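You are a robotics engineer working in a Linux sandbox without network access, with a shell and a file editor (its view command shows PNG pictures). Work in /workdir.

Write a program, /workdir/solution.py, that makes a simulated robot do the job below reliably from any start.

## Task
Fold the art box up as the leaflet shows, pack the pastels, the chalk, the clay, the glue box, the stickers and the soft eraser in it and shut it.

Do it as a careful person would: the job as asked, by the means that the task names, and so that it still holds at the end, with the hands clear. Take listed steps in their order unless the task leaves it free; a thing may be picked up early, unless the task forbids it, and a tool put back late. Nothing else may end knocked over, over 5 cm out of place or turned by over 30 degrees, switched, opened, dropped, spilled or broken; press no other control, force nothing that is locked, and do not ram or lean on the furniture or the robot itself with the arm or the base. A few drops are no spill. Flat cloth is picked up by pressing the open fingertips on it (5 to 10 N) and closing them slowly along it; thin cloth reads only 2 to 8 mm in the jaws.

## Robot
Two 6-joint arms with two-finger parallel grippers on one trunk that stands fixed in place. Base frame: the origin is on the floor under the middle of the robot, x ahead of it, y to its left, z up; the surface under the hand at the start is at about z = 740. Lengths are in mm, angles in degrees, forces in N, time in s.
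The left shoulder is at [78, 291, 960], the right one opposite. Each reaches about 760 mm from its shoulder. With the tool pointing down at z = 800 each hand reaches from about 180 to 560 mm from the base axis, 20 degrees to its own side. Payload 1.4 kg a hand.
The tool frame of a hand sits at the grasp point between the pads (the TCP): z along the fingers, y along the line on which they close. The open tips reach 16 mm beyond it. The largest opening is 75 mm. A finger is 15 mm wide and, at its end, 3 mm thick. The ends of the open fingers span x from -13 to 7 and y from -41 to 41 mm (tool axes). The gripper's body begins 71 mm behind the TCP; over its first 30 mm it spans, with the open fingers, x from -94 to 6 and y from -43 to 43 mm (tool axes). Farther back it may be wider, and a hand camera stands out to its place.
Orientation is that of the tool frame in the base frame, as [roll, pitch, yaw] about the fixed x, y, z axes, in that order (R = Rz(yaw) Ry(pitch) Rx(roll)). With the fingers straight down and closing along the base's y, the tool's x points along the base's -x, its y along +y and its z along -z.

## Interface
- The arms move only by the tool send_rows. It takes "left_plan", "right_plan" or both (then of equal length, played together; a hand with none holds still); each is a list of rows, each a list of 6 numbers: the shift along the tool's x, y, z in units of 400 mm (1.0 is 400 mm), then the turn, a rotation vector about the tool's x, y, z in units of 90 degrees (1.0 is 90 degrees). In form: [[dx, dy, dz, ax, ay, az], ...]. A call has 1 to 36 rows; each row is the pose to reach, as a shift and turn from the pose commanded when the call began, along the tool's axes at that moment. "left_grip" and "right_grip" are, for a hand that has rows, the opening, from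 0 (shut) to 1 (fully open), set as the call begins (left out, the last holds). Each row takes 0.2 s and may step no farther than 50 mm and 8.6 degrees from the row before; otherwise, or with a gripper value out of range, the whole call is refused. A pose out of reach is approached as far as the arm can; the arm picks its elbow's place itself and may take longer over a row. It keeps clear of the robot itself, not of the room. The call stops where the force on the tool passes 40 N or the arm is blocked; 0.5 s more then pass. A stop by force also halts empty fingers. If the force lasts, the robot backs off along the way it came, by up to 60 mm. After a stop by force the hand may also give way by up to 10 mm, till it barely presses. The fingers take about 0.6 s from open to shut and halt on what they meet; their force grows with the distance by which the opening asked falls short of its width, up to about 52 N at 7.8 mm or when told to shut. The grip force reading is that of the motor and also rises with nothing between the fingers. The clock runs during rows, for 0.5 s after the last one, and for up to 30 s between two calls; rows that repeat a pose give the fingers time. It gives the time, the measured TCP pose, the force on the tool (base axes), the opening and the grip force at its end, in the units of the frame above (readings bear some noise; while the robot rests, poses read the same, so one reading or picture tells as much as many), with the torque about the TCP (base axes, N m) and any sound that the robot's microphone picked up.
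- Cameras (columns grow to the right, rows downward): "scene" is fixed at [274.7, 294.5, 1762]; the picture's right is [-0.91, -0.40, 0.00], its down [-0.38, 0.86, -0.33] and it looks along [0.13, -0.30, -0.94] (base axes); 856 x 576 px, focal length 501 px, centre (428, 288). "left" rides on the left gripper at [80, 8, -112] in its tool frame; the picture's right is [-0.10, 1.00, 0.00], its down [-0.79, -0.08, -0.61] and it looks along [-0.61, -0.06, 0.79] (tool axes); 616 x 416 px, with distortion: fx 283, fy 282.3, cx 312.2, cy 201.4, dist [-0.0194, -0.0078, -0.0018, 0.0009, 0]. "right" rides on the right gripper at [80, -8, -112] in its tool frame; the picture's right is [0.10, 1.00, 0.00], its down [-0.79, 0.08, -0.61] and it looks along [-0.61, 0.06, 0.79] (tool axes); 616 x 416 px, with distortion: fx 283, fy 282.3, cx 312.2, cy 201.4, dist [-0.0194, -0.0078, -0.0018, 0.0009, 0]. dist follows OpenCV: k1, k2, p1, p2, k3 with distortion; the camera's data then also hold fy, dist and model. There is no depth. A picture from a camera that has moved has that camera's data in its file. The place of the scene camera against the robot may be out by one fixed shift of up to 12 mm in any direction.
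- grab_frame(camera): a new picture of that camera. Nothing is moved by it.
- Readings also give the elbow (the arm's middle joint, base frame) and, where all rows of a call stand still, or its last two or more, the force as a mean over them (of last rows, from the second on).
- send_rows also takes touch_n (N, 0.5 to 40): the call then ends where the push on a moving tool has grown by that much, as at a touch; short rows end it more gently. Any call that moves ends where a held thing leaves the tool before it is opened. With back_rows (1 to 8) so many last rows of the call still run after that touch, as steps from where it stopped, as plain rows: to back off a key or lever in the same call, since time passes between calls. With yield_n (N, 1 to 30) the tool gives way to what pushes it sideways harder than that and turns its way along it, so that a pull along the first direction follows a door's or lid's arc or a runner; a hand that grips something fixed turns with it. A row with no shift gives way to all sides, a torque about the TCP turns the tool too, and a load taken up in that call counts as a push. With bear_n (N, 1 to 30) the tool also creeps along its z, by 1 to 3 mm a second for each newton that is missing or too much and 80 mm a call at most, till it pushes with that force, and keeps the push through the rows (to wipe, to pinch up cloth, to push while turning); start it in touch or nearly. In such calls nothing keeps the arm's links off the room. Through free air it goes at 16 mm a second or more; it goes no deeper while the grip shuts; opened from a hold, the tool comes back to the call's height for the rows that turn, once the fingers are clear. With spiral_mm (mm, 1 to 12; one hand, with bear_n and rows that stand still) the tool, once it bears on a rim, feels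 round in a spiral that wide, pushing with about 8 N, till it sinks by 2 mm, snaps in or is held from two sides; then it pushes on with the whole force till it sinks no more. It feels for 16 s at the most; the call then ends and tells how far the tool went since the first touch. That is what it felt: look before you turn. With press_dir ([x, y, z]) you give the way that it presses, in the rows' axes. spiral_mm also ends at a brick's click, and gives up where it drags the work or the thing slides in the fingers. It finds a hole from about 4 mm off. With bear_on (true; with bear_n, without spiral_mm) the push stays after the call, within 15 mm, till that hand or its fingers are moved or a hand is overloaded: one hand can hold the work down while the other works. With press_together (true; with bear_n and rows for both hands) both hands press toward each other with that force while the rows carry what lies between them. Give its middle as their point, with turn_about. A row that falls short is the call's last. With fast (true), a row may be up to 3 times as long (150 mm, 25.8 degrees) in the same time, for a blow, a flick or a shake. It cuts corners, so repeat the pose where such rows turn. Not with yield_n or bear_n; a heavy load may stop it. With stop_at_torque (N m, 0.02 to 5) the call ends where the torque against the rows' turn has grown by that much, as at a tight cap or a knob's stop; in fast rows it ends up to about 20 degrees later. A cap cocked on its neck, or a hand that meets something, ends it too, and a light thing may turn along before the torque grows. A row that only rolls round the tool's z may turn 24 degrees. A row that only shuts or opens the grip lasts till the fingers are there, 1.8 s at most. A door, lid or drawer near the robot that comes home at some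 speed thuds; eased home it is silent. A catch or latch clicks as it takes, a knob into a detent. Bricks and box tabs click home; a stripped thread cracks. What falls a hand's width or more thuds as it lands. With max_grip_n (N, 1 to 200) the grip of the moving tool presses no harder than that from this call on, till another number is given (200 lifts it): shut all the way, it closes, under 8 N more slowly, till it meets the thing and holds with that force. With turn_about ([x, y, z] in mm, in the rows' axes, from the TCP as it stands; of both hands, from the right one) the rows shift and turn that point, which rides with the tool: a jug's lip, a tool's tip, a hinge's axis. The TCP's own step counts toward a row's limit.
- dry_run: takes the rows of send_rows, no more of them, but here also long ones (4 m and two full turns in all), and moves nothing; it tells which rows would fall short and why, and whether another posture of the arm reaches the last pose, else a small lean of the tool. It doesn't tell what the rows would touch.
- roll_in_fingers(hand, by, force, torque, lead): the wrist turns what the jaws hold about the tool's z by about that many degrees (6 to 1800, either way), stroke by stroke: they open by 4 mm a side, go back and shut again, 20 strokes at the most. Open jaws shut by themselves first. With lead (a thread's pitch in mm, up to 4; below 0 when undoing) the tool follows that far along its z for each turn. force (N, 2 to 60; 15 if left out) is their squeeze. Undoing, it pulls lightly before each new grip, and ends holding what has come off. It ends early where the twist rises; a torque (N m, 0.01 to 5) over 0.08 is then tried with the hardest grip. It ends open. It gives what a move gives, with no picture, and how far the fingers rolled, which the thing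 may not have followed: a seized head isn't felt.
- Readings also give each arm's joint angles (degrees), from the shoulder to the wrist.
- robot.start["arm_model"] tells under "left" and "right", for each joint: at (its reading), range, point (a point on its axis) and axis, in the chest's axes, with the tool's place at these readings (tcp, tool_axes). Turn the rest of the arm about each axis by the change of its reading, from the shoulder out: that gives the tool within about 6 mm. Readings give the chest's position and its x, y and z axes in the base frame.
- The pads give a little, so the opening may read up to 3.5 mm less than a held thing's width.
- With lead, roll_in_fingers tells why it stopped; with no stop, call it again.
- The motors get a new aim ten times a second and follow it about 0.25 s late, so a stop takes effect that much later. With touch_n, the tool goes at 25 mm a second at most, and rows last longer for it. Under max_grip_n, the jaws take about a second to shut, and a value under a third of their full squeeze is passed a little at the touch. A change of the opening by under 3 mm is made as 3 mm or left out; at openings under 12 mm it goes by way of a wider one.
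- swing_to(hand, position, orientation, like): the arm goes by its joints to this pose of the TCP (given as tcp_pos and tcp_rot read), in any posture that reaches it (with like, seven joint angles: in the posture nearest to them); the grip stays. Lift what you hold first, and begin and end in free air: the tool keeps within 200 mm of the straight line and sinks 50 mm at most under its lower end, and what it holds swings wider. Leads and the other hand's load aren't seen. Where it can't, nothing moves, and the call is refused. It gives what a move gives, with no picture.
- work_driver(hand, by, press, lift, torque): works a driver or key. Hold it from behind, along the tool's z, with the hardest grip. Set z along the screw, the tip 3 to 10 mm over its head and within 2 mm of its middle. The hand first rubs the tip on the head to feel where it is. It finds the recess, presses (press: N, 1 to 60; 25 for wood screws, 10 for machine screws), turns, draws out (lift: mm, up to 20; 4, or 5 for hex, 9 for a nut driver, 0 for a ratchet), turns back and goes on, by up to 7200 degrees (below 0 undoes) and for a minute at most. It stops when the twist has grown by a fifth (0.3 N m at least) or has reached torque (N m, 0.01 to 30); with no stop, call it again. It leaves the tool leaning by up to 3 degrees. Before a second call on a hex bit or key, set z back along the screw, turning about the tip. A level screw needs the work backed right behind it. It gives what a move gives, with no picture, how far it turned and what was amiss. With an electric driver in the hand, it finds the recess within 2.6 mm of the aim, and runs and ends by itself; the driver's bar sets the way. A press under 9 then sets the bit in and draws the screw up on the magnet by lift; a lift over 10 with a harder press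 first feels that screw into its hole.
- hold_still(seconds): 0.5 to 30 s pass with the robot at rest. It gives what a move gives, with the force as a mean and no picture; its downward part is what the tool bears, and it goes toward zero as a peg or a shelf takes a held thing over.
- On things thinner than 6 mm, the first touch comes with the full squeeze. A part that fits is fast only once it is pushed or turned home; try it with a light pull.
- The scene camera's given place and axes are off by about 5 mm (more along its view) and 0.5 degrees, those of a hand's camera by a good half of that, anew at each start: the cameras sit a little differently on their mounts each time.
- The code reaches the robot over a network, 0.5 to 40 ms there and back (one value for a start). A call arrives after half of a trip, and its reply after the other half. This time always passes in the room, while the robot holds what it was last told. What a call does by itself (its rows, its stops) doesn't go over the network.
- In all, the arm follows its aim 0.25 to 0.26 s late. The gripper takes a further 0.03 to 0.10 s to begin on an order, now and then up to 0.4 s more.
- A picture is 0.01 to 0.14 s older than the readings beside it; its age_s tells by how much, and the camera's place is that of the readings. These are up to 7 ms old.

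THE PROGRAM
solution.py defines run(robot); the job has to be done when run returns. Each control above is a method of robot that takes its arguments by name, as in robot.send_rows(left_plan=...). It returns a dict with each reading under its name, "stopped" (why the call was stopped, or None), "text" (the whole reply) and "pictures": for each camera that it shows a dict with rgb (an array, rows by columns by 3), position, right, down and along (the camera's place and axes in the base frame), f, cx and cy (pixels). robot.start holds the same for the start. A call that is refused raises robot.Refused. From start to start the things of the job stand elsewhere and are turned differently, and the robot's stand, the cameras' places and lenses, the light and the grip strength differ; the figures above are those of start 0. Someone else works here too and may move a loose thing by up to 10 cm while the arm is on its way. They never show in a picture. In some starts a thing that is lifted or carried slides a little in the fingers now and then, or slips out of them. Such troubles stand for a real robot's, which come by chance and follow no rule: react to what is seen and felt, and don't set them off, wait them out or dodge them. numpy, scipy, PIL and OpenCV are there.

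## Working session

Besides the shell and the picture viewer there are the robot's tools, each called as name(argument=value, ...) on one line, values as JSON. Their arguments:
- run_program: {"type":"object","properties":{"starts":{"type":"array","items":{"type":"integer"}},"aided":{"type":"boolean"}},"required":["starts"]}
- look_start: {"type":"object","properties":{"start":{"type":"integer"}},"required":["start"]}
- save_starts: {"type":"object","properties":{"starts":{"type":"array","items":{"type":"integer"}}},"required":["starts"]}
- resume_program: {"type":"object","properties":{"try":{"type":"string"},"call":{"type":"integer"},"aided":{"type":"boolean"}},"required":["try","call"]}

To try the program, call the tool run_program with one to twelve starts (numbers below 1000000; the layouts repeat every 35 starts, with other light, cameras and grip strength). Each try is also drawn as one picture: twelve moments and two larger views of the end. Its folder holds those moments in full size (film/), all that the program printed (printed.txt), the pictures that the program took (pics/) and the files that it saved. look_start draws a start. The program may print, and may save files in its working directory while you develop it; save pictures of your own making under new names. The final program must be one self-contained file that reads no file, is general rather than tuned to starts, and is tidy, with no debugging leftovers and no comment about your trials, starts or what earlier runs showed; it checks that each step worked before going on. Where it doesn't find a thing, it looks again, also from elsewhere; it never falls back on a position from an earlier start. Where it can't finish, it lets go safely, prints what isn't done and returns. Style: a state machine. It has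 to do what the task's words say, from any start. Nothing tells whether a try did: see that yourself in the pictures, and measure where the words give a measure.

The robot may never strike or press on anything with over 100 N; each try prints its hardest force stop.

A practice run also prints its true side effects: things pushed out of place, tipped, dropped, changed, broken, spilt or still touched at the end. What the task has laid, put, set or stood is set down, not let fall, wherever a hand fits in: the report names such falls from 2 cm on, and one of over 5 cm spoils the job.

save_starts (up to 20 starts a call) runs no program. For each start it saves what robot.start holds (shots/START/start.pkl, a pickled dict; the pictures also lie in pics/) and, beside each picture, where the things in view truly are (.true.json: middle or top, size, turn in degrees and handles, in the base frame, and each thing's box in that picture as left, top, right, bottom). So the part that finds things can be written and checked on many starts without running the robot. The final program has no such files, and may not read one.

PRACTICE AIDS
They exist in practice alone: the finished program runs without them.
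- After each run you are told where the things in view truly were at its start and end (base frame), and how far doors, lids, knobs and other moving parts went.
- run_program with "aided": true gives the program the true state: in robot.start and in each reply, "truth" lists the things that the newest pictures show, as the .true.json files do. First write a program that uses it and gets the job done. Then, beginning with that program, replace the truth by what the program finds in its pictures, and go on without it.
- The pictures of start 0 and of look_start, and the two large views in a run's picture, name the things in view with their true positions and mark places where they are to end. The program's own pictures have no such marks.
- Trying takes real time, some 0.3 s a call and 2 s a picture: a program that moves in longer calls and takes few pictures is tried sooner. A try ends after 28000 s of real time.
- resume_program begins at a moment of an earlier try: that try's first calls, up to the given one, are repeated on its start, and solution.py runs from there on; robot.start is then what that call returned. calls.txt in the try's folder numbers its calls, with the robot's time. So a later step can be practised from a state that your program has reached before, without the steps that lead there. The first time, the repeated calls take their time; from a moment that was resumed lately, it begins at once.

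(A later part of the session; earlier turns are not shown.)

```bash
cd /workdir && cat src/a_math.py src/b_arm.py src/c_box.py
```

```text
"""Folds the art box from its flat blank, packs six things in it and shuts it.

Lengths are in mm, angles in degrees and forces in N. A pose is a 4 x 4 matrix.
"""
import itertools
import math
from collections import namedtuple

import cv2
import numpy as np
from scipy import ndimage, optimize
from scipy.spatial.transform import Rotation

# ---------------------------------------------------------------- geometry

DOWN = np.array([0.0, 0.0, -1.0])


def sin(angle):
    return np.sin(np.radians(angle))


def cos(angle):
    return np.cos(np.radians(angle))


def unit(v):
    v = np.asarray(v, float)
    return v / np.linalg.norm(v, axis=-1, keepdims=True)


def rotv(v):
    """The rotation matrix of a rotation vector in radians."""
    return cv2.Rodrigues(np.asarray(v, float))[0]


def logr(R):
    return Rotation.from_matrix(R).as_rotvec()


def Rx(angle):
    return rotv([math.radians(angle), 0, 0])


def Ry(angle):
    return rotv([0, math.radians(angle), 0])


def Rz(angle):
    return rotv([0, 0, math.radians(angle)])


def pose(p=(0, 0, 0), R=np.eye(3)):
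    T = np.eye(4)
    T[:3, :3], T[:3, 3] = R, p
    return T


def inv(T):
    return pose(-T[:3, :3].T @ T[:3, 3], T[:3, :3].T)


def app(T, points):
    return np.asarray(points, float) @ T[:3, :3].T + T[:3, 3]


def up(T, height):
    return pose([0, 0, height]) @ T


def about(point, R):
    """The motion that turns by R about a point."""
    return pose(point, R) @ pose(-np.asarray(point, float))


def aim(z, x):
    """The orientation with this z axis and its x axis as near as can be to x."""
    z = unit(z)
    x = unit(np.asarray(x, float) - z * np.dot(x, z))
    return np.c_[x, np.cross(z, x), z]


def blend(A, B, part):
    return pose(A[:3, 3] + part * (B[:3, 3] - A[:3, 3]), A[:3, :3] @ rotv(part * logr(A[:3, :3].T @ B[:3, :3])))


def gap(A, B):
    """The distance and the angle between two poses."""
    trace = np.trace(A[:3, :3].T @ B[:3, :3])
    return np.array([np.linalg.norm(A[:3, 3] - B[:3, 3]), math.degrees(math.acos(np.clip((trace - 1) / 2, -1, 1)))])


def yaw_of(T):
    return math.degrees(math.atan2(T[1, 0], T[0, 0]))


def wrap(angle, period=360):
    return (angle + period / 2) % period - period / 2


def outside(outline, points):
    """How far each point lies outside a convex outline; below 0 inside it."""
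    sides = np.roll(outline, -1, 0) - outline
    rel = points[..., None, :2] - outline
    turns = sides[:, 0] * rel[..., 1] - sides[:, 1] * rel[..., 0]
    inside = (turns >= 0).all(-1) | (turns <= 0).all(-1)
    along = np.clip((rel * sides).sum(-1) / (sides * sides).sum(1), 0, 1)
    nearest = np.linalg.norm(rel - along[..., None] * sides, axis=-1).min(-1)
    return np.where(inside, -nearest, nearest)


def rectangle(length, width):
    return np.array([(-1, -1), (1, -1), (1, 1), (-1, 1)]) * [length / 2, width / 2]


# ---------------------------------------------------------------- the arms

JOINTS = [0, 1, 3, 4, 5, 6]  # where the six joints stand among the seven readings
LIMITS = np.array([[-148, 173], [-88, 118], [2, 175], [-88, 88], [2, 178], [-118, 118.0]])
STIFFNESS = np.array([80, 80, 80, 10, 10, 10.0])  # N m per radian
FLEX = np.array([0.06, 0.06, 0.06, 0.6, 0.6, 0.6])  # degrees per N m that the readings do not show
HOME, LEAN = np.array([10, 25, 90, 65, 90, 10.0]), -0.7
SHOULDER, UPPER_ARM, FOREARM, WRIST_LINK, FOREARM_BEND = 20.0, 264.0, 252.2, 74.1, 13.76
WRIST = np.array([-44.1, 0, -166.2])  # the wrist's centre in the tool frame
TIP = np.array([0, 0, 14.0])  # the fingertips in the tool frame
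TRUNK = np.array([[-110, -455, 825.0], [155, 455, 890.0]])  # the slab that carries both arms
FINGER_BALLS = 28


def tip_at(point, R, offset=TIP):
    """The tool pose that puts a point of the tool at a point in the room."""
    return pose(np.asarray(point, float) - R @ np.asarray(offset, float), R)


def sag(q):
    """By how much the arm's weight bends each joint beyond its reading."""
    _, q2, q3, q4, q5, _ = np.moveaxis(q, -1, 0)
    wrist = sin(q2 + q3 + q4) * (1.02 + 0.45 * sin(q5))
    elbow = wrist + 4.94 * sin(q2 + q3 - FOREARM_BEND)
    torques = 0 * q2, elbow + 8.41 * sin(q2), elbow, wrist, -0.45 * cos(q2 + q3 + q4) * cos(q5), 0 * q2
    return np.stack(torques, -1) * FLEX


class Kinematics:
    """One arm in closed form. Every method also takes stacks of postures or poses.

    Without errors it is the arm as its readings have it. The errors are six offsets of the joints, how far the tool
    then lies from its reading in the posture HOME, and how the whole arm leans about x and y.
    """

    def __init__(self, side, errors=None):
        self.side, self.sign, self.errors = side, 1 if side == 'right' else -1, errors
        self.base, self.stand = np.array([60, -300.0 * self.sign, 960]), np.eye(4)
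        if errors is not None:
            read, bent = Kinematics(side).forward(HOME)[:3, 3], self.forward(HOME)[:3, 3]
            self.stand = pose(read + errors[6:9], Rx(errors[9]) @ Ry(errors[10] + LEAN)) @ pose(-bent)

    def bend(self, q):
        """What the joints' true angles have over their readings."""
        return 0 if self.errors is None else self.errors[:6] + sag(q) - sag(HOME)

    def chain(self, q):
        """The tool's pose, a point on each joint's axis and the axes."""
        q1, q2, q3, q4, q5, q6 = np.moveaxis((q + self.bend(q))[..., None], -2, 0)
        upward = np.zeros_like(q1) + [0, 0, 1.0]
        out = cos(q1) * [1, 0, 0] + self.sign * sin(q1) * [0, 1, 0]
        across = np.cross(upward, out)

        def way(pitch):
            return out * sin(pitch) + upward * cos(pitch)

        shoulder = self.base + SHOULDER * out
        elbow = shoulder + UPPER_ARM * way(q2)
        forearm = elbow + FOREARM * way(q2 + q3 - FOREARM_BEND)
        link, swivel = way(q2 + q3 + q4), way(q2 + q3 + q4 + 90)
        wrist = forearm + WRIST_LINK * link
        z = link * sin(q5) + self.sign * across * cos(q5)
        x = swivel * cos(q6) + self.sign * np.cross(z, swivel) * sin(q6)
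        T = np.zeros(z.shape[:-1] + (4, 4))
        T[..., :3, :3] = np.stack([x, np.cross(z, x), z], -1)
        T[..., :3, 3] = wrist - T[..., :3, :3] @ WRIST
        T[..., 3, 3] = 1
        points = np.stack([self.base + 0 * out, shoulder, elbow, forearm, wrist, wrist], -2)
        axes = np.stack([self.sign * upward, across, across, across, self.sign * swivel, self.sign * z], -2)
        return self.stand @ T, app(self.stand, points), axes @ self.stand[:3, :3].T

    def forward(self, q):
        return self.chain(q)[0]

    def inverse(self, T):
        """The joint angles for a tool pose and their least distance from a limit; below 0 it is out of reach."""
        T = inv(self.stand) @ T
        wx, wy, wz = np.moveaxis(T[..., :3, :3] @ WRIST + T[..., :3, 3] - self.base, -1, 0)
        bearing = np.arctan2(wy, wx)
        c, s = np.cos(bearing), np.sin(bearing)
        (x0, x1, x2), (z0, z1, z2) = [(c * T[..., 0, k] + s * T[..., 1, k], c * T[..., 1, k] - s * T[..., 0, k],
                                       T[..., 2, k]) for k in (0, 2)]
        pitch = np.arctan2(z0, z2) % (2 * np.pi)
        cp, sp = np.cos(pitch), np.sin(pitch)
        reach, height = np.hypot(wx, wy) - SHOULDER - WRIST_LINK * sp, wz - WRIST_LINK * cp
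        span = np.hypot(reach, height)
        bend = np.arccos(np.clip((span ** 2 - UPPER_ARM ** 2 - FOREARM ** 2) / (2 * UPPER_ARM * FOREARM), -1, 1))
        q2 = np.arctan2(reach, height) - np.arctan2(FOREARM * np.sin(bend), UPPER_ARM + FOREARM * np.cos(bend))
        q3 = bend + math.radians(FOREARM_BEND)
        q5 = np.arccos(np.clip(self.sign * z1, -1, 1))
        q6 = np.arctan2(self.sign * (x1 * (z2 * cp + z0 * sp) - z1 * (x0 * sp + x2 * cp)), x0 * cp - x2 * sp)
        q = np.degrees(np.stack([self.sign * bearing, q2, q3, pitch - q2 - q3, q5, q6], -1))
        q = q - self.bend(q)
        slack = np.minimum(q - LIMITS[:, 0], LIMITS[:, 1] - q).min(-1)
        return q, np.minimum(slack, (UPPER_ARM + FOREARM - 4 - span) / 2)

    def hand(self, opening):
        """Balls (x, y, z, radius) that fill the hand, in the tool frame; the fingers come first."""
        layers = ((10, (-5, 3), 3), (0, (-13, 1), 4.5), (-15, (-24, -12, 0), 6.5),
                  (-32, (-36, -19, -3), 10), (-50, (-50, -29, -8), 14), (-61, (-80,), 11))
        balls = [(x, side * (opening / 2 + r), z, r) for side in (-1, 1) for z, xs, r in layers for x in xs]
        balls += [(x, y, -84, 20) for x in (-76, -44, -12) for y in (-26, 0, 26)]
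        balls += [(-44, 0, z, 36) for z in (-125, -160, -185)]
        balls += [(x, -self.sign * y, z, r) for x, y, z, r in ((80, 8, -112, 19), (45, 5, -118, 9), (15, 2, -124, 9))]
        return np.array(balls, float)

    def balls(self, q, opening):
        """The centres of the balls that fill the hand and the arm, and their radii; the last one is the shoulder."""
        T, points, axes = self.chain(q)
        hand = self.hand(opening)
        _, _, elbow, forearm, wrist, _ = np.moveaxis(points, -2, 0)
        shoulder, back = points[..., 1, :], -self.sign * axes[..., 4, :]
        over = unit(np.cross(forearm - elbow, axes[..., 2, :]))
        links = [(forearm + (elbow - forearm) * part + over * rise, r) for part, rise, r in
                 ((0, 0, 42), (0.2, 12, 36), (0.4, 24, 36), (0.6, 36, 38), (0.8, 48, 42), (1, 20, 55))]
        links += [(wrist + back * 55, 38), (forearm + back * 45, 34)]
        links += [(elbow + (shoulder - elbow) * part, 46) for part in (0.3, 0.55, 0.8)] + [(points[..., 0, :], 62)]
        centres = hand[:, :3] @ np.swapaxes(T[..., :3, :3], -1, -2) + T[..., None, :3, 3]
        centres = np.concatenate([centres, np.stack([p for p, _ in links], -2)], -2)
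        return centres, np.r_[hand[:, 3], [r for _, r in links]]


# ---------------------------------------------------------------- the box

TABLE, CARD = 740.0, 2.8
Panel = namedtuple('Panel', 'parent hinge heading outline')


def strip(length, width, end_width=None):
    end_width = end_width or width
    return np.array([(0, -width / 2), (length, -end_width / 2), (length, end_width / 2), (0, width / 2)])


def flipped(outline):
    return outline[::-1] * [1, -1]


EAR = np.array([(0, -23.2), (59.9, -23.2), (59.9, 14.5), (39.9, 24.5), (0, 24.5)])
WING = np.array([(0, -75.5), (12.9, -71.8), (27.9, -56.4), (44.6, -26.8), (44.6, 57.8), (0, 75.3)])

# The box's frame lies in the middle of its floor, x across the box and y toward the lid. A panel's frame lies in
# the middle of its crease, u away from the crease, v along it and n toward the inside. Hinge and heading place the
# crease on the parent. The near side is the one toward the robot.
PANELS = {
    'floor': Panel(None, (0, 0), 0, rectangle(203, 173.2)),
    'far': Panel('floor', (101.5, 0), 0, strip(52.8, 166.4)),
    'near': Panel('floor', (-101.5, 0), 180, strip(52.8, 166.4)),
    'far_front_ear': Panel('far', (26.4, -83.2), -90, EAR),
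    'far_back_ear': Panel('far', (26.4, 83.2), 90, flipped(EAR)),
    'near_front_ear': Panel('near', (26.4, 83.2), 90, flipped(EAR)),
    'near_back_ear': Panel('near', (26.4, -83.2), -90, EAR),
    'front': Panel('floor', (0, -86.6), -90, strip(53.1, 203)),
    'top': Panel('front', (53.1, 0), 0, strip(6.8, 198)),
    'inner': Panel('top', (6.8, 0), 0, strip(50.1, 197.2, 191.4)),
    'back': Panel('floor', (0, 86.6), 90, strip(53.1, 203)),
    'lid': Panel('back', (53.1, 0), 0, strip(163.1, 194.2)),
    'flap': Panel('lid', (163.1, 0), 0, strip(45, 184.4, 160.6)),
    'far_wing': Panel('lid', (81.5, -97.1), -90, WING),
    'near_wing': Panel('lid', (81.5, 97.1), 90, flipped(WING)),
}


class Box:
    """Where the box's floor is and how far each crease is folded."""

    def __init__(self, floor, angles=()):
        self.floor = floor
        self.angles = {**dict.fromkeys(list(PANELS)[1:], 0.0), **dict(angles)}
        self.frames = {'floor': floor}

    def but(self, floor=None, **angles):
        return Box(self.floor if floor is None else floor, {**self.angles, **angles})

    def __getitem__(self, name):
        """The pose of a panel."""
        if name not in self.frames:
            panel = PANELS[name]
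            self.frames[name] = self[panel.parent] @ pose([*panel.hinge, 0], Rz(panel.heading) @ Ry(-self.angles[name]))
        return self.frames[name]

    def corners(self, name):
        outline = PANELS[name].outline
        return app(self[name], np.c_[outline, np.zeros(len(outline))])

    def room(self, centres, radii, skip=()):
        """The distance of each ball from the nearest panel, as far as it is under 40 mm."""
        room = np.full(centres.shape[:-1], 40.0)
        radii = np.broadcast_to(radii, room.shape)
        for name, panel in PANELS.items():
            if name not in skip:
                local = app(inv(self[name]), centres)
                low, high = panel.outline.min(0), panel.outline.max(0)
                near = np.linalg.norm(local - np.clip(local, [*low, 0], [*high, 0]), axis=-1) - radii < 40
                local = local[near]
                distance = np.hypot(np.maximum(outside(panel.outline, local), 0), local[:, 2])
                room[near] = np.minimum(room[near], distance - radii[near] - CARD / 2)
        return room


def on_table(x, y, yaw):
    """The pose of the box's floor lying on the table."""
    return pose([x, y, TABLE + CARD / 2], Rz(yaw))


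def pinch(u, v, slant, camera):
    """A grip in a panel's frame: the fingertips at (u, v), the hand leaning from u toward v by slant.

    The hand's camera is on the side of v with camera = 1 and on the other with -1.
    """
    c, s = cos(slant), sin(slant)
    return tip_at([u, v, 0], aim([-c, -s, 0], [-s * camera, c * camera, 0]))
```

```bash
cd /workdir && cat src/f_body.py src/h_moves.py
```

```text
# ---------------------------------------------------------------- moving the arms

class Trouble(Exception):
    """A step cannot be done as things stand."""


class FellShort(Trouble):
    """The robot could not follow a row."""


class Step(namedtuple('Step', 'pose force point', defaults=((0, 0, 0), TIP))):
    """A pose of the tool, and the force with which a point of the tool is to push there."""

    def moved(self, T):
        return Step(T @ self.pose, T[:3, :3] @ np.asarray(self.force, float), self.point)


def steps(path, T=np.eye(4)):
    """A pose, a step or a list of them as a list of steps, moved by T."""
    path = path if isinstance(path, list) else [path]
    return [(step if isinstance(step, Step) else Step(step)).moved(T) for step in path]


class Arm:
    """An arm's readings, and its kinematics both as read (plain) and as calibrated (kin)."""

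    def __init__(self, side, mirror=1):
        self.side, self.mirror = side, mirror
        self.plain, self.kin = Kinematics(side), Kinematics(side, 0 * ARM_DOUBT)
        self.name = side if mirror == 1 else {'left': 'right', 'right': 'left'}[side]
        self.camera = Camera(self.name, self)
        self.command = self.goal = None
        self.adrift = True  # whether the commanded pose is known only roughly
        self.load = None  # the pose in the tool frame and the size of what it carries

    def read(self, reply):
        self.q = np.array(reply[self.name + '_joint angles'], float)[JOINTS]
        turn = Rotation.from_euler('xyz', reply[self.name + '_tcp_rot'], degrees=True).as_matrix()
        self.reported = self.reflect(pose(reply[self.name + '_tcp_pos'], turn))
        self.force = np.multiply(reply[self.name + '_wrist_force'], [1, self.mirror, 1])
        self.opening = reply[self.name + '_grip_width']
        if self.command is None:
            self.command = self.goal = self.reported

    def reflect(self, T):
        """Turns a pose as the robot has it into the one that the program has, or back."""
        return T * np.outer([1, self.mirror, 1, 1], [1, self.mirror, 1, 1])

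    @property
    def pose(self):
        """Where the tool really is."""
        return self.kin.forward(self.q) @ inv(self.plain.forward(self.q)) @ self.reported

    def solve(self, poses):
        return self.kin.inverse(poses)

    def command_for(self, step):
        """The pose to command: beyond the step's by as much as the soft joints give under its force."""
        q, slack = self.solve(step.pose)
        if slack < -2:
            raise Trouble(f'a pose is out of reach of the {self.name} arm')
        T, points, axes = self.kin.chain(q)
        torques = np.cross(axes, (app(T, step.point) - points) / 1000) @ np.asarray(step.force, float)
        return self.plain.forward(q + np.degrees(torques / STIFFNESS) + torques * FLEX)


class Body:
    """Both arms, and what they have to keep clear of.

    With mirror = -1 the program sees the robot and the room with left and right swapped.
    """

    def __init__(self, robot):
        self.robot, self.reply = robot, robot.start
        self.reset(1)

    def reset(self, mirror):
        self.left, self.right, self.scene = Arm('left', mirror), Arm('right', mirror), Camera('scene')
        self.mirror, self.box, self.blocks, self.heard = mirror, None, {}, ''
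        self.note(self.reply)

    def note(self, reply):
        self.reply = {name: value for name, value in reply.items() if name != 'pictures'}
        for arm in (self.left, self.right):
            arm.read(reply)
        self.heard += ' '.join(line for line in reply.get('text', '').split('\n') if line.startswith('heard'))
        return reply

    def other(self, arm):
        return self.right if arm is self.left else self.left

    def see(self, camera):
        balls = [arm.kin.balls(arm.q, arm.opening) for arm in (self.left, self.right)]
        picture = self.robot.grab_frame(camera=camera.name)['pictures'][camera.name]
        return View(camera, picture if self.mirror == 1 else reflected(picture), [np.concatenate(part) for part in zip(*balls)])

    def anchor(self, arm):
        """Commands a pose outright, so that rows count from a known one. The hand must be in free air."""
        T = arm.reflect(arm.command)
        turn = Rotation.from_matrix(T[:3, :3]).as_euler('xyz', degrees=True)
        self.note(self.robot.swing_to(hand=arm.name, position=T[:3, 3].tolist(), orientation=turn.tolist()))
        arm.adrift = False

    def room(self, arm, q, opening, box=None, other=None, touching=False, skip=()):
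        """The least room round the arm in each posture; with touching, the fingers may meet the box and the table."""
        centres, radii = arm.kin.balls(q, opening)
        hand = slice(FINGER_BALLS, len(radii) - 12)
        own = np.linalg.norm(centres[..., hand, None, :] - centres[..., None, -3:, :], axis=-1) - radii[hand, None] - radii[-3:]
        centres, radii = centres[..., :-1, :], radii[:-1]
        if arm.load is not None:
            T = arm.kin.forward(q) @ arm.load.pose
            length, width, height = arm.load.size
            spots = np.array([(x * (length - height) / 2, y * (width - height) / 2, 0)
                              for x in (-1, -0.33, 0.33, 1) for y in (-1, 1)])
            held = spots @ np.swapaxes(T[..., :3, :3], -1, -2) + T[..., None, :3, 3]
            centres, radii = np.concatenate([centres, held], -2), np.r_[radii, np.full(len(spots), height * 0.6)]
        partner = self.other(arm)
        others, other_radii = partner.kin.balls(partner.q if other is None else other, partner.opening)
        squares = (centres ** 2).sum(-1)[..., None] + (others ** 2).sum(-1) - 2 * centres @ others.T
        room = (np.sqrt(np.maximum(squares, 0)) - other_radii).min(-1) - radii - 8
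        room = np.minimum(room, Block(pose(TRUNK.mean(0)), TRUNK[1] - TRUNK[0]).room(centres, radii))
        for name, block in self.blocks.items():
            if name not in skip:
                room = np.minimum(room, block.room(centres, radii))
        first = FINGER_BALLS if touching else 0
        centres, radii = centres[..., first:, :], radii[first:]
        rest = centres[..., 2] - radii - TABLE
        if (box or self.box) is not None:
            rest = np.minimum(rest, (box or self.box).room(centres, radii, skip))
        return np.min([room.min(-1), rest.min(-1), own.min((-1, -2))], 0)

    def margin(self, arm, poses, opening, box=None, other=None, touching=True, skip=()):
        """For each pose the least of the joints' slack and the room round the arm; below 0 it will not do."""
        q, margin = arm.solve(np.asarray(poses))
        reached = margin > 0
        if reached.any():
            room = self.room(arm, q[reached], opening, box, other, touching, skip)
            margin[reached] = np.minimum(margin[reached], room)
        return margin

    def route(self, arm, goal, opening, skip=0):
        """Postures that lead to the goal through free air, and by how much they keep clear; skip rules out the likeliest."""
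        first = arm.plain.inverse(arm.command)[0]
        last, slack = arm.solve(goal)
        if slack < -2:
            raise Trouble(f'a pose is out of reach of the {arm.name} arm')
        levers = np.array([8, 8, 6, 4, 3.5, 2.5])  # about how many mm the hand moves for a degree of each joint
        ends = self.room(arm, np.array([first, last]), opening)
        random = np.random.default_rng(skip)

        def raised(q, height, back=0):
            lifted, slack = arm.solve(up(arm.kin.forward(q) @ pose([0, 0, -back]), height))
            return lifted if slack > 0 else q

        best = None
        for attempt in range(skip, 120):
            if attempt < 3:
                stops = [first, raised(first, 55 * attempt), raised(last, 55 * attempt), last]
            else:
                middle = (first + last) / 2 + random.normal([-8, -10, 0, 0, 0, 0], [18, 14, 18, 20, 20, 20])
                stops = [first, raised(first, *random.uniform(0, 80, 2)), np.clip(middle, *(LIMITS + [5, -5]).T),
                         raised(last, *random.uniform(0, 80, 2)), last]
            way = np.vstack([np.linspace(a, b, int(np.linalg.norm((a - b) * levers) / 25) + 2)[1:]
                             for a, b in zip(stops, stops[1:]) if b is last or np.abs(a - b).max() > 0.01])
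            wanted = np.minimum(ends[0] + 0.1 * np.linalg.norm((way - first) * levers, axis=1),
                                ends[1] + 0.1 * np.linalg.norm((way - last) * levers, axis=1))
            spare = (self.room(arm, way, opening) - np.minimum(wanted - 3, 20)).min()
            if best is None or spare > best[1]:
                best = way, spare
            if spare >= 0:
                break
        return best

    def travel(self, arm, goal, opening=None):
        """Goes to a pose through free air."""
        for skip in (0, 2, 3):
            way, spare = self.route(arm, goal, max(arm.opening, opening or 0), skip)
            if spare < -22:
                raise Trouble(f'there is no free way for the {arm.name} arm')
            arm.goal, commands = goal, list(arm.plain.forward(way[(len(way) - 1) % 2::2]))
            try:
                self.play({arm: commands}, {} if opening is None else {arm: opening}, stride=49, turn=8.4)
            except FellShort:
                continue
            if arm.adrift or (gap(arm.command, arm.reported) > [20, 8]).any():
                self.anchor(arm)
            return
        raise Trouble(f'the {arm.name} arm does not get where it should')

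    def go(self, paths, openings=(), **options):
        """Moves one arm or both along straight lines through their steps."""
        paths = {arm: steps(path) for arm, path in paths.items()}
        commands = {arm: [arm.command_for(step) for step in path] for arm, path in paths.items()}
        for arm, path in paths.items():
            arm.goal = path[-1].pose
        self.play(commands, dict(openings), **options)

    def grip(self, arm, opening, wait=3, **options):
        self.play({arm: [arm.command]}, {arm: opening}, wait=wait, **options)

    def play(self, commands, openings, stride=25, turn=8, wait=0, **options):
        """Sends the commanded poses as rows; wait rows more repeat the last."""
        rows = {arm: [arm.command] for arm in commands}
        for k in range(max(map(len, commands.values()))):
            legs = {arm: (rows[arm][-1], path[min(k, len(path) - 1)]) for arm, path in commands.items()}
            count = max(1, math.ceil(max((gap(*leg) / [stride, turn]).max() for leg in legs.values())))
            for arm, leg in legs.items():
                rows[arm] += [blend(*leg, (i + 1) / count) for i in range(count)]
        rows = {arm: path + path[-1:] * wait for arm, path in rows.items()}
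        for begin in range(0, len(rows[next(iter(rows))]) - 1, 36):
            call = dict(options)
            for arm, path in rows.items():
                shifts = [arm.reflect(inv(path[begin]) @ row) for row in path[begin + 1:begin + 37]]
                call[arm.name + '_plan'] = [np.r_[T[:3, 3] / 400, logr(T[:3, :3]) / (np.pi / 2)].tolist() for T in shifts]
                if arm in openings:
                    call[arm.name + '_grip'] = float(np.clip(openings[arm] / 75, 0, 1))
            reply = self.note(self.robot.send_rows(**call))
            failed = reply['stopped'] or 'out of reach' in reply['text']
            for arm, path in rows.items():
                arm.command, arm.adrift = (arm.reported, True) if failed else (path[:begin + 37][-1], arm.adrift)
            if failed:
                raise Trouble(f"an arm was {reply['stopped']}") if reply['stopped'] else FellShort('a move fell short')


# ---------------------------------------------------------------- the hands' paths, in the box's frame

def placed(box):
    """The same box in its own frame."""
    return box.but(np.eye(4))


def press_path(x, y, lean, force):
    """The fingertips come down on the card and hold it on the table."""
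    T = tip_at([x, y, CARD / 2], aim([*lean, -1], [0, 1, 0]))
    return [Step(up(T, 70)), Step(up(T, 8)), Step(T), Step(T, (0, 0, -force))]


HOOK_OPENING = 40
# lift of the card, lean, roll and heading of the hand, push along the card and across it, advance under the card
HOOK_SIDE = ((4, 8, -4, 8, 4.5, 0.5, 0), (4, 8, 25, 8, 4.5, 0.5, 0), (7, 18, 25, -3, 4.5, 0.7, 0),
             (15, 22, 25, -3, 4, 1, 3), (22, 35, 28, 0, 2, 1.5, 10), (25, 42, 28, 0, 0, 1.5, 28))
HOOK_FRONT = ((7, 8, -4, 8, 7, 1.5, 0), (7, 8, 25, 8, 7, 1.5, 0), (11, 18, 25, -3, 7, 2, 0), (22, 25, 20, -3, 5, 3, 5),
              (40, 30, 10, 0, 2, 3, 14), (65, 20, 0, 0, 0, 3, 18), (92, 0, 0, 0, 0, 3, 20))


def hook_path(edge, reach, stages, hand):
    """One fingertip comes down beside an edge that lies on the table, bears on it, lifts it and slips under it.

    The frame edge lies on the table with x into the card, which turns about a crease that is reach away.
    """
    corner = (-7.3, hand * HOOK_OPENING / 2, TIP[2])

    def at(lift, lean, roll, heading, push, across, advance, height=0):
        R = Rz(-heading * hand) @ Ry(-lean) @ Rx(roll * hand) @ aim(DOWN, [0, -hand, 0])
        radius = reach - advance
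        T = tip_at([reach - radius * cos(lift), 0, radius * sin(lift) + height], R, corner)
        return Step(T, Ry(lift) @ [push, 0, across], corner).moved(edge)

    flat = (0, 8, -4, 8)
    return [at(*flat, 0, 0, -10, 70), at(*flat, 0, 0, -8, 10), at(*flat, 0, 0, -8), at(*flat, 0, -3, -8),
            at(*flat, 0, -3, 0), at(*flat, stages[0][4], -3, 0)] + [at(*stage) for stage in stages]


def side_hook_path(along):
    return hook_path(pose([-154.3, along, -CARD / 2]), 255.8, HOOK_SIDE, 1)


def front_hook_path():
    return hook_path(pose([0, -196.6, -CARD / 2], Rz(90)), 110, HOOK_FRONT, -1)


def side_push_paths(box, side):
    """One finger raises a side by its edge, then pushes it far over so that it springs back upright."""
    box, out = placed(box), 1 if side == 'far' else -1
    start, opening = box.angles[side], 40

    def turned(angle):
        return (box.but(**{side: angle})[side] @ pinch(0, 0, -28 * out, -out))[:3, :3]

    finger = opening / 2 * np.sign(turned(90)[0, 1] * out)

    def by_edge(angle, turn, height, clear=0, force=0):
        R, edge = turned(turn), app(box.but(**{side: angle})[side], [52.8, -20 * out, 0])
        point = (-3, finger, TIP[2] + (edge[2] + CARD / 2 - height) / R[2, 2])
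        return Step(tip_at(edge + [clear * out, 0, 0], R, point), (-force * sin(turn) * out, 0, force * cos(turn)), point)

    def by_face(angle, force=0, u=42, n=-CARD / 2):
        face, point = box.but(**{side: angle})[side], (5, finger, TIP[2])
        return Step(tip_at(app(face, [u, -15 * out, n]), turned(90), point), face[:3, 2] * force, point)

    if start < 40:
        begin = by_edge(start, 80, 6, 10)
        way = [Step(up(begin.pose, 70)), begin, by_edge(start, 80, 5, 0, 2), by_edge(35, 80, 10, 0, 6),
               by_edge(50, 80, 17, 0, 8), by_edge(70, 85, 24, 0, 7), by_edge(88, 90, 32, 0, 6), by_face(100, 6, 34),
               by_face(112, 6, 34), by_face(95, 2, 34), by_edge(75, 90, 34), by_edge(58, 90, 34, 6)]
        start = 58
    else:
        begin = by_edge(start, 90, 34, 12)
        way = [Step(up(begin.pose, 45)), begin]
    way += [by_edge(min(start, 80), 90, 36), by_edge(80, 90, 42, 0, 1.5)]
    way += [by_face(*stage) for stage in ((92, 2.5), (105, 4), (120, 5.5), (135, 6.5), (145, 11), (155, 17), (165, 21))]
    back = [by_face(*stage) for stage in ((150, 8), (135, 3), (120, 2), (105, 1), (92, 0))]
    return way, back + [by_face(84, n=-5), Step(up(by_face(84, n=-8).pose, 45))]


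FRONT_GRIP = aim(DOWN, [-1, 0, 0])


def roll_paths(box):
    """The inner finger rolls the inner wall over the ears; each path comes with the opening of the jaws."""
    box = placed(box)

    def at(front, roll, lean, opening, force=0, u=40, shift=(0, 0, 0)):
        wall, point = box.but(front=front, top=roll / 2, inner=roll / 2)['inner'], (-3, opening / 2 + 1.5, TIP[2])
        return Step(tip_at(app(wall, [u, 0, -3]) + shift, Rx(lean) @ FRONT_GRIP, point), wall[:3, 2] * force, point)

    start = box.angles['front']
    way = [at(start, 0, 30, 60, shift=(0, -32, 40)), at(start, 0, 30, 60, shift=(0, -30, -4)), at(start, 0, 30, 60)]
    way += [at(front, 0, 30, 60, force) for front, force in ((60, 1.5), (75, 2), (90, 3)) if front > start]
    way += [at(90, roll, lean, 60, 7) for roll, lean in ((15, 30), (30, 28), (45, 26), (60, 22), (75, 18), (90, 14), (105, 8))]
    return [(way, 60)] + [([at(90, roll, lean, w, 7)], w) for roll, lean, w in ((120, 0, 56), (135, -8, 50), (150, -14, 42))]


def clamp_step(depth, lean=0, force=0, y=-83.2):
    """The jaws that deep over the doubled front wall, leaning about its top."""
    point = (0, 0, TIP[2] - depth)
    return Step(tip_at([0, y, 53], Rx(lean) @ FRONT_GRIP, point), (0, 0, -force), point)


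FOLD_OPENING, FOLD_ENTRY = 44, 45
FLAP_GRIPS = [pinch(32, v, slant, camera) for v, slant in ((-50, -40), (0, -20), (0, 0), (0, 20), (50, 40)) for camera in (1, -1)]


def course(box, farthest, rest, floor=None):
    """The states of the box on its way to the farthest angles, and on to those at which it is let go."""
    def toward(first, angles, part):
        return first.but(**{name: first.angles[name] * (1 - part) + angle * part for name, angle in angles.items()})

    states = [toward(box, farthest, part) for part in np.linspace(0, 1, 13)]
    if floor is not None:
        states = [state.but(blend(box.floor, floor, min(k / 6, 1))) for k, state in enumerate(states)]
    return states + [toward(states[-1], rest, part) for part in np.linspace(0, 1, 6)[1:]]


def tilted(floor, angle):
    """The floor, turned up about its front edge."""
    return floor @ about([0, -88, -CARD / 2], Rx(angle))


Way = namedtuple('Way', 'worth states path openings')  # the box's state and the jaws' opening at each step of a path


def fold_way(panel, grip, worth, states):
    """The hand slips over a panel and follows it through the states."""
    path, clear = [box[panel] @ grip for box in states], pose([0, 0, -FOLD_ENTRY])
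    return Way(worth, states[:1] + states + states[-1:], steps([path[0] @ clear] + path + [path[-1] @ clear]),
               [FOLD_OPENING] * 2 + [3] * (len(states) - 1) + [25])


def ear_ways(box, ear):
    """The ways to twist an ear in: all at once, or only part of the way."""
    box, upward = placed(box), np.sign(box[ear][2, 1])
    now = box.angles[ear]
    return [fold_way(ear, pinch(43, 7 * upward, slant * upward, camera), (end - 158) / 2 - lead / 4,
                     course(box.but(**{ear: now + lead}), {ear: end}, {ear: end / 2 + 6}))
            for slant in (78, 90, 105) for camera in (1, -1)
            for lead in (0, 10) for end in (158, 152, 100, 85, 70) if end > now + 45]


def carry_pose(box, angle, height=0):
    """The grip on the near side, standing at an angle, by which the blank is carried."""
    return up(box.but(near=angle)['near'] @ pinch(24, 15, 28, 1), height)


FLOOR_PRESS = press_path(0, 78, (0.2, -0.7), 20)


def tray_paths():
    """What the right hand has to reach to make the tray: for each step, the paths of which it needs one."""
    flat = Box(np.eye(4))
    tray = flat.but(near=89, far=89, front=44)
    choices = [[steps([carry_pose(flat, 90, 30), carry_pose(flat, 120), carry_pose(flat, 64)])],
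               [sum(side_push_paths(flat.but(far=20), 'far'), [])], [sum(side_push_paths(flat.but(near=62), 'near'), [])],
               [front_hook_path()], [sum([path for path, _ in roll_paths(tray)], []) + [clamp_step(29, -13), clamp_step(36)]]]
    for ear in ('far_front_ear', 'near_front_ear'):
        for now, end in ((-38, 70), (45, 152)):
            ways = ear_ways(tray.but(**{ear: now}), ear)
            choices.append([way.path[:14:3] + way.path[13:14] for way in ways if way.states[13].angles[ear] == end])
    return choices


SWEEP_OPENING = 62


def sweep_way(box, ear, lean, camera):
    """One finger sweeps an ear round into the box, and the jaws press it flat on its side wall."""
    box = placed(box)
    side, end = np.sign(box[ear][:2, 3])
    R = aim([0, -sin(lean) * end, -cos(lean)], [0, camera * end, 0])
    finger = np.sign(-side * R[0, 1])
    point = (-7, finger * (SWEEP_OPENING / 2 + 5), TIP[2] - 18)
    angles = [box.angles[ear]] * 2 + list(np.linspace(box.angles[ear], 135, 9))
    states, path = [box.but(**{ear: angle}) for angle in angles + [178, 90]], []
    for state, clear in zip(states, [24, 24] + [11] * 9):
        spot = app(state[ear], [35, 0, -clear])
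        push = 0.5 + max(state.angles[ear], 0) / 150 if clear < 20 else 0
        path.append(Step(tip_at([*spot[:2], 46], R, point), state[ear][:3, 2] * push, point))
    shut = tip_at([side * 100, end * 47, 28], R)
    path = [Step(up(path[0].pose, 55))] + path[1:] + [Step(shut), Step(up(shut, 60))]
    return Way(lean * camera / 30, states, path, [SWEEP_OPENING] * 11 + [5, 40])
```

```bash
cd /workdir && cat src/i_survey.py src/j_job.py
```

```text
# ---------------------------------------------------------------- looking round

def hand_down(heading=0, pitch=0, roll=0):
    """Fingers down with the camera looking along heading; pitch tips them ahead and roll to the left."""
    return Rz(heading) @ Ry(-pitch) @ Rx(roll) @ FRONT_GRIP


# where the left hand stands to look round (x, y, heading, pitch); the right one stands opposite
STATIONS = ((330, 230, -55, 5), (350, 300, -5, 15), (340, 310, 40, 5), (260, 470, 15, 0), (320, 310, -10, -15))
MORE_STATIONS = ((430, 330, 25, 10), (440, 200, -20, 5), (280, 320, 70, -10), (400, 380, -40, -10))


class Lookout(Body):
    """Finds the box, the things and the table, and keeps track of them."""
    table = None

    def rest(self, arm):
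        """Takes an arm out of the way, to its own side."""
        self.travel(arm, pose([330, -300 * arm.kin.sign, 960], FRONT_GRIP))

    def look_round(self, stations):
        """Pictures of the whole table, from both hands and from the scene camera."""
        views = []
        for x, y, heading, pitch in stations:
            self.travel(self.left, pose([x, y, 965], hand_down(heading, pitch)), 75)
            self.travel(self.right, pose([x, -min(y, 330), 965], hand_down(-heading * (y < 400), pitch)), 75)
            views += [self.see(self.left.camera), self.see(self.right.camera)]
            views += [self.see(self.scene)] if abs(heading) > 5 else []
        return views

    def look_at_blank(self, arm, count=5):
        """Pictures of the blank's corners from postures that differ as much as they can."""
        random = np.random.default_rng(0)
        corners = [app(self.box.floor, [x, y, 0]) for x in (-110, 110) for y in (-120, 120)]
        poses = np.array([tip_at(corners[k % 4], hand_down(*random.uniform([-100, -30, -30], [100, 30, 30])),
                                 (-20, 0, random.uniform(130, 220))) for k in range(600)])
        poses = poses[self.margin(arm, poses, 75, touching=False) > 20]
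        postures, chosen = arm.solve(poses)[0], []
        spacing = np.linalg.norm(postures - postures.mean(0), axis=1)
        for _ in range(min(count, len(poses))):
            chosen.append(spacing.argmax())
            spacing = np.linalg.norm(postures[:, None] - postures[chosen], axis=-1).min(1)
        views = []
        while chosen:
            chosen.sort(key=lambda k: -np.linalg.norm(postures[k] - arm.q))
            self.travel(arm, poses[chosen.pop()])
            views.append(self.see(arm.camera))
        self.rest(arm)
        return views

    def look(self, doubt=ON_TABLE, **ranges):
        """Brings the box up to date from all three cameras, and gives the share of its edges that were seen."""
        if doubt is not IN_HAND:
            self.box = self.box.but(on_table(*self.box.floor[:2, 3], yaw_of(self.box.floor)))
        self.views = [self.see(camera) for camera in (self.scene, self.left.camera, self.right.camera)]
        self.fit = track(self.box, self.views, ranges, doubt)
        self.box = self.fit.box
        found, count = support(self.box, self.views)
        return found / max(count, 1)

    def survey(self):
        for arm in (self.left, self.right):
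            self.anchor(arm)
        views = self.look_round(STATIONS)
        self.record(views)
        blank = find_blank(views)
        if blank is None:
            views += self.look_round(MORE_STATIONS)
            blank = find_blank(views)
        if blank is None:
            raise Trouble('the flat box is not to be seen')
        if blank.floor[1, 1] < 0 and self.mirror == 1:
            self.reset(-1)
            return 'survey'
        self.box, self.blocks['table'] = blank, Table(views, blank, [])
        views += self.look_at_blank(self.right) + self.look_at_blank(self.left)
        self.box = calibrate(blank, views, 2)[0]
        self.record(views)
        for stations in ((), MORE_STATIONS):
            if any(name not in self.blocks for name in THINGS):
                views += self.look_round(stations)
                found = {name: find_thing(name, views, ~footprint(self.box)) for name in THINGS}
                self.blocks.update({name: block for name, block in found.items() if block})
        self.table = self.blocks['table'] = Table(views, self.box, [self.blocks[name] for name in THINGS if name in self.blocks])
        self.record(views)
        return 'plan_work'


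# ---------------------------------------------------------------- the job

class Job(Lookout):
    first = "survey"
    hold = None  # the right hand's pose in the box's frame while it holds the front wall

    def follow(self, arm, path, opening=None, **options):
        """Moves through steps that are given in the box's frame."""
        self.go({arm: steps(path, self.box.floor)}, {} if opening is None else {arm: opening}, **options)

    def approach(self, arm, path, opening):
        self.travel(arm, self.box.floor @ steps(path)[0].pose, opening)

    def hold_down(self, path, opening):
        self.approach(self.left, path, opening)
        self.follow(self.left, path[1], wait=1)
        self.follow(self.left, path[2:], stride=5, wait=1)

    def lift_off(self, arm, height=60, opening=None):
        self.go({arm: [up(arm.pose, 5), up(arm.pose, height)]}, {} if opening is None else {arm: opening})

    def hook(self, path):
        self.approach(self.right, path, HOOK_OPENING)
        self.follow(self.right, path[1], wait=1)
        self.follow(self.right, path[2:4], stride=5, wait=1)
        self.follow(self.right, path[4:6], stride=5, wait=1)
        self.follow(self.right, path[6:], stride=8, turn=5)

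    def plan_work(self):
        """Chooses where the tray is to be made."""
        flat, choices = placed(self.box), tray_paths()
        places = np.array([on_table(*p) for p in itertools.product(range(340, 461, 15), range(-220, 101, 16), range(-45, 1, 5))])
        slack = self.left.solve(places @ FLOOR_PRESS[0].pose)[1] + 2
        for paths in choices:
            places, slack = places[slack > 2], slack[slack > 2]
            reach = [self.right.solve(places[:, None] @ np.array([step.pose for step in path]))[1].min(1) for path in paths]
            slack = np.minimum(slack, np.max(reach, 0))
        hand = self.right.kin.hand(HOOK_OPENING)
        swept = np.vstack([np.c_[app(step.pose, hand[:, :3]), hand[:, 3]] for paths in choices[:5] for step in paths[0]])
        low = swept[swept[:, 2] - swept[:, 3] < 30]
        rim = np.einsum('nij,nj->ni', np.array([flat[name] for name in NAMES])[RIM_PANEL, :3], np.c_[RIM_PLACE, np.ones(len(RIM_PLACE))])[::3]
        options = []
        for place, worth in zip(places[slack > 2], np.minimum(slack[slack > 2], 7)):
            dragged = np.vstack([app(blend(self.box.floor, place, part), rim) for part in (0.25, 0.5, 0.75, 1)])
            room = min(self.table.room(dragged[-len(rim):], -10).min(), self.table.room(app(place, swept[:, :3]), swept[:, 3]).min(),
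                       self.table.depth(app(place, [(-101, -87, 0), (-101, 87, 0), (-20, -215, 0)])).min())
            rooms = {name: min(self.blocks[name].room(dragged, 0).min(), self.blocks[name].room(app(place, low[:, :3]), low[:, 3]).min() + 8)
                     for name in THINGS if name in self.blocks}
            crowded = [name for name in rooms if rooms[name] < 14]
            if room > 12:
                room = min([room, 30] + [rooms[name] for name in rooms if name not in crowded])
                options.append((worth + room / 6 - gap(place, self.box.floor) @ [0.005, 0.02] - 6 * len(crowded), place, crowded))
        if not options:
            raise Trouble('there is no room to fold the box')
        worth, self.work, self.crowded = max(options, key=lambda option: option[0])
        self.log('work', round(worth, 1), self.work[:2, 3], round(yaw_of(self.work)), self.crowded)
        return 'hook_side'

    def hook_side(self):
        left, right = self.left, self.right
        self.look()
        self.hold_down(press_path(126, 65, (0.33, -0.7), 18), 0)
        self.hook(side_hook_path(-15))
        self.go({right: right.pose @ pose([0, 18, 0])}, {right: 0}, stride=5, wait=4)
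        self.rep('side', right)
        grip = inv(self.box.floor) @ right.pose
        self.follow(right, [about([101.5, 0, 0], Ry(turn)) @ grip for turn in (7, 14, 21, 29)], wait=1)
        self.follow(right, [about([101.5, 0, 0], Ry(turn)) @ grip for turn in (21, 14, 9)])
        self.lift_off(left, 30)
        self.go({left: pose([-60, 120, 130]) @ left.pose})
        return 'carry_blank'

    def carry_blank(self):
        right, there = self.right, self.box.but(self.work)
        self.go({right: carry_pose(self.box, 75, 45)})
        self.go({right: [carry_pose(self.box.but(blend(self.box.floor, self.work, part)), 75 + 15 * part, 45 - 15 * part)
                         for part in (0.25, 0.5, 0.75, 1)] + [carry_pose(there, 90, -2)]}, turn=5, wait=1)
        self.go({right: [carry_pose(there, angle, -3) for angle in (100, 110, 120)]}, wait=1)
        self.go({right: [carry_pose(there, angle, -1) for angle in (105, 90, 75, 64)]}, wait=1)
        self.grip(right, 30, 4)
        self.box = there.but(near=62, far=20)
        self.go({right: right.goal @ pose([0, 0, -50])})
        self.travel(right, self.work @ tip_at([60, -120, 120], aim([0, 0.3, -1], [0, -1, 0])))
        self.look(2.5 * ON_TABLE, near=(30, 90), far=(0, 50))
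        self.hold_down(FLOOR_PRESS, 60)
        return 'raise_sides'

    def raise_sides(self):
        for side in ('far', 'near'):
            way, back = side_push_paths(self.box, side)
            self.approach(self.right, way, 40)
            self.follow(self.right, way[1], wait=1)
            self.follow(self.right, way[2:], stride=8, wait=2)
            self.follow(self.right, back, stride=8)
            ears = side + '_front_ear', side + '_back_ear'
            self.box = self.box.but(**{side: 89}, **dict.fromkeys(ears, -38))
            self.look(**{side: (50, 110)}, **dict.fromkeys(ears, (-60, 10)))
        return 'front_ears'

    def places(self):
        """Where the box could be put for a fold, each place with its worth: the nearer, the better."""
        here = self.box.floor
        if self.hold is None:
            return [(0, here)]
        grid = itertools.product(range(370, 471, 25), range(-130, 71, 25), range(-30, 46, 8))
        return [(0, here)] + [(-3 - gap(here, on_table(*p)) @ [0.02, 0.1], on_table(*p)) for p in grid]

    def choose(self, arm, ways):
        """Chooses one of some ways to do a step and a place for the box, and takes the box there."""
        holder, options = self.other(arm), []
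        costs, places = map(np.array, zip(*self.places()))
        for way in ways:
            slack = arm.solve(places[:, None] @ np.array([step.pose for step in way.path]))[1].min(1)
            if self.hold is not None:
                holds = np.array([box.floor @ self.hold for box in way.states[::4]])
                slack = np.minimum(slack, holder.solve(places[:, None] @ holds)[1].min(1))
            options += [(way.worth + costs[k], slack[k], places[k], way) for k in np.flatnonzero(slack > 2)]
        best = -99, None
        for worth, margin, place, way in sorted(options, key=lambda o: -o[0] - min(o[1], 12))[:1500]:
            if worth + min(margin, 12) <= best[0]:
                break
            for box, step, opening in list(zip(way.states, way.path, way.openings))[::-1]:
                box = box.but(place @ box.floor)
                other = None if self.hold is None else holder.solve(box.floor @ self.hold)[0]
                margin = min(margin, self.margin(arm, [place @ step.pose], opening, box, other)[0])
                if margin < 2 or worth + min(margin, 12) <= best[0]:
                    break
            else:
                best = worth + min(margin, 12), (place, way)
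        if best[1] is None:
            raise Trouble(f'the {arm.side} hand cannot reach its work')
        place, way = best[1]
        self.log('plan', round(best[0]), place[:2, 3], round(yaw_of(place)), way.path[1].pose[:3, 2] * 10, way.path[1].pose[:3, 0] * 10)
        if gap(place, self.box.floor).max() > 0.1:
            self.present(place)
        return way

    def fold(self, arm, panel, ways):
        """Grips a panel, takes the box through a course and on through ease(its last state), and lets go."""
        way = self.choose(arm, ways)
        grip = inv(way.states[1][panel]) @ way.path[1].pose
        course = [box.but(self.box.floor @ box.floor) for box in way.states[1:-1]]
        if gap(course[0].floor, self.box.floor)[1] > 5:
            self.go({self.right: course[0].floor @ self.hold}, turn=4, wait=1)
            self.box = self.box.but(course[0].floor)
            self.look(IN_HAND, back=(-20, 10))

        def both(states):
            paths = {arm: [box[panel] @ grip for box in states]}
            return paths if self.hold is None else {**paths, self.right: [box.floor @ self.hold for box in states]}

        entry = self.box[panel] @ grip
        self.travel(arm, entry @ pose([0, 0, -FOLD_ENTRY]), FOLD_OPENING)
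        self.go({arm: entry}, wait=1)
        self.go(both(course[:1]), {arm: 0}, wait=3)
        self.rep('grip', arm)
        self.go(both(course[1:13]), wait=1)
        self.rep('bent', arm)
        self.go(both(course[13:]), wait=1)
        self.box = course[-1]
        self.grip(arm, 25, 3)
        self.go({arm: arm.goal @ pose([0, 0, -FOLD_ENTRY])})
        self.look(**{name: (-40, 120) for name in lineage(panel)[::-1] if name in (panel, 'back', 'lid')})
        return course[12].angles[panel]

    def twist_ear(self, arm, ear):
        for _ in range(3):
            if self.fold(arm, ear, ear_ways(self.box, ear)) > 150:
                break

    def front_ears(self):
        for side in ('far', 'near'):
            self.twist_ear(self.right, side + '_front_ear')
        return 'raise_front'

    def raise_front(self):
        path = front_hook_path()
        self.hook(path)
        self.follow(self.right, [pose(shift) @ path[-1].pose for shift in ([0, -25, 0], [0, -50, 40])], stride=10)
        self.box = self.box.but(front=44)
        self.look(front=(0, 80))
        return 'roll_front'

    def roll_front(self):
        right, paths = self.right, roll_paths(self.box)
        self.approach(right, paths[0][0], 60)
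        self.follow(right, paths[0][0][1])
        self.follow(right, paths[0][0][2:], stride=10)
        for path, opening in paths[1:]:
            self.follow(right, path, opening, stride=8)
        return 'lock_front'

    def lock_front(self):
        right = self.right
        self.heard = ''
        for _ in range(3):
            self.follow(right, [clamp_step(29, -13, 3, -78), clamp_step(29, -5, 3, -81)], 0, turn=2, wait=2, max_grip_n=200)
            self.rep('shut', right)
            self.follow(right, clamp_step(29, 0), 0, turn=3, wait=4, max_grip_n=6)
            self.rep('light', right)
            self.follow(right, clamp_step(36, 0, 14), stride=5, wait=2)
            self.rep('slid', right)
            self.follow(right, clamp_step(36, -8, 12), turn=3, wait=1)
            self.rep('rock', right)
            if 'click' in self.heard:
                break
        self.follow(right, clamp_step(38), turn=3)
        self.box = self.box.but(front=90, top=85, inner=95, near=90, far=90, near_front_ear=90, far_front_ear=90)
        self.grip(right, 30, max_grip_n=200)
        self.follow(right, up(clamp_step(38).pose, 70))
        self.look(front=(40, 95))
        return 'take_tray'

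    def present(self, place):
        """Slides the box to a place by its front wall, its back raised off the table."""
        lift = 12 if self.box.angles['back'] < 25 else 3
        self.travel(self.left, pose([330, 380, 960], FRONT_GRIP))
        self.go({self.right: [floor @ self.hold for floor in (tilted(self.box.floor, lift), tilted(place, lift), place)]},
                turn=5, wait=1)
        self.box = self.box.but(place)
        self.look(back=(-5, 60))

    def take_tray(self):
        left, right = self.left, self.right
        self.hold = tip_at([0, -83.2, 18], FRONT_GRIP)
        self.approach(right, up(self.hold, 55), 36)
        self.follow(right, self.hold, wait=1)
        self.grip(right, 0)
        self.lift_off(left, 70)
        return 'back_ears'

    def back_ears(self):
        for side in ('near', 'far'):
            left, ear = self.left, side + '_back_ear'
            path = self.choose(left, [sweep_way(self.box, ear, lean, camera) for lean in (0, 15, 30) for camera in (1, -1)]).path
            self.approach(left, path, SWEEP_OPENING)
            self.follow(left, path[1], wait=1)
            self.follow(left, path[2:6], stride=12); self.rep('half', left)
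            self.follow(left, path[6:-2], stride=12); self.rep('swept', left)
            self.follow(left, path[-2], 0, stride=8, wait=2); self.rep('pinched', left)
            self.follow(left, path[-1], 40, stride=10)
            self.box = self.box.but(**{ear: 92})
            self.look(**{ear: (-40, 120)})
        return 'raise_lid'

    def raise_lid(self):
        box = placed(self.box).but(back=0)
        courses = [(-abs(flap) / 10, course(box.but(tilted(box.floor, 14), back=-3), dict(back=92, flap=flap), dict(back=47, flap=0), box.floor)) for flap in (0, -10, 10)]
        self.fold(self.left, 'flap', [fold_way('flap', grip, *c) for grip in FLAP_GRIPS for c in courses])
        return 'fold_wings'

    def fold_wings(self):
        for side, way in (('near', -1), ('far', 1)):
            wing = side + '_wing'
            grips = [pinch(36, 48 * way, slant * way, camera) for slant in (45, 60, 80) for camera in (1, -1)]
            for _ in range(3):
                box = placed(self.box)
                courses = [(min(end - 151, 0) / 5 - abs(last - 40) / 10, course(box, {'back': last, wing: end}, {'back': 45, wing: end / 2 + 7}))
                           for last in (25, 47, 70) for end in (151, 110, 90) if end > 2 * box.angles[wing] + 10 or end > 150]
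                if self.fold(self.left, wing, [fold_way(wing, grip, *c) for grip in grips for c in courses]) > 150:
                    break
        return 'fold_flap'

    def fold_flap(self):
        courses = [((end - 150) / 3 + last / 10, course(placed(self.box), dict(back=last, flap=end), dict(back=40, flap=end / 2 + 6)))
                   for end in (150, 140, 130, 120) for last in (10, 20, 35)]
        self.fold(self.left, 'flap', [fold_way('flap', grip, *c) for grip in FLAP_GRIPS for c in courses])
        return 'shut_lid'
```

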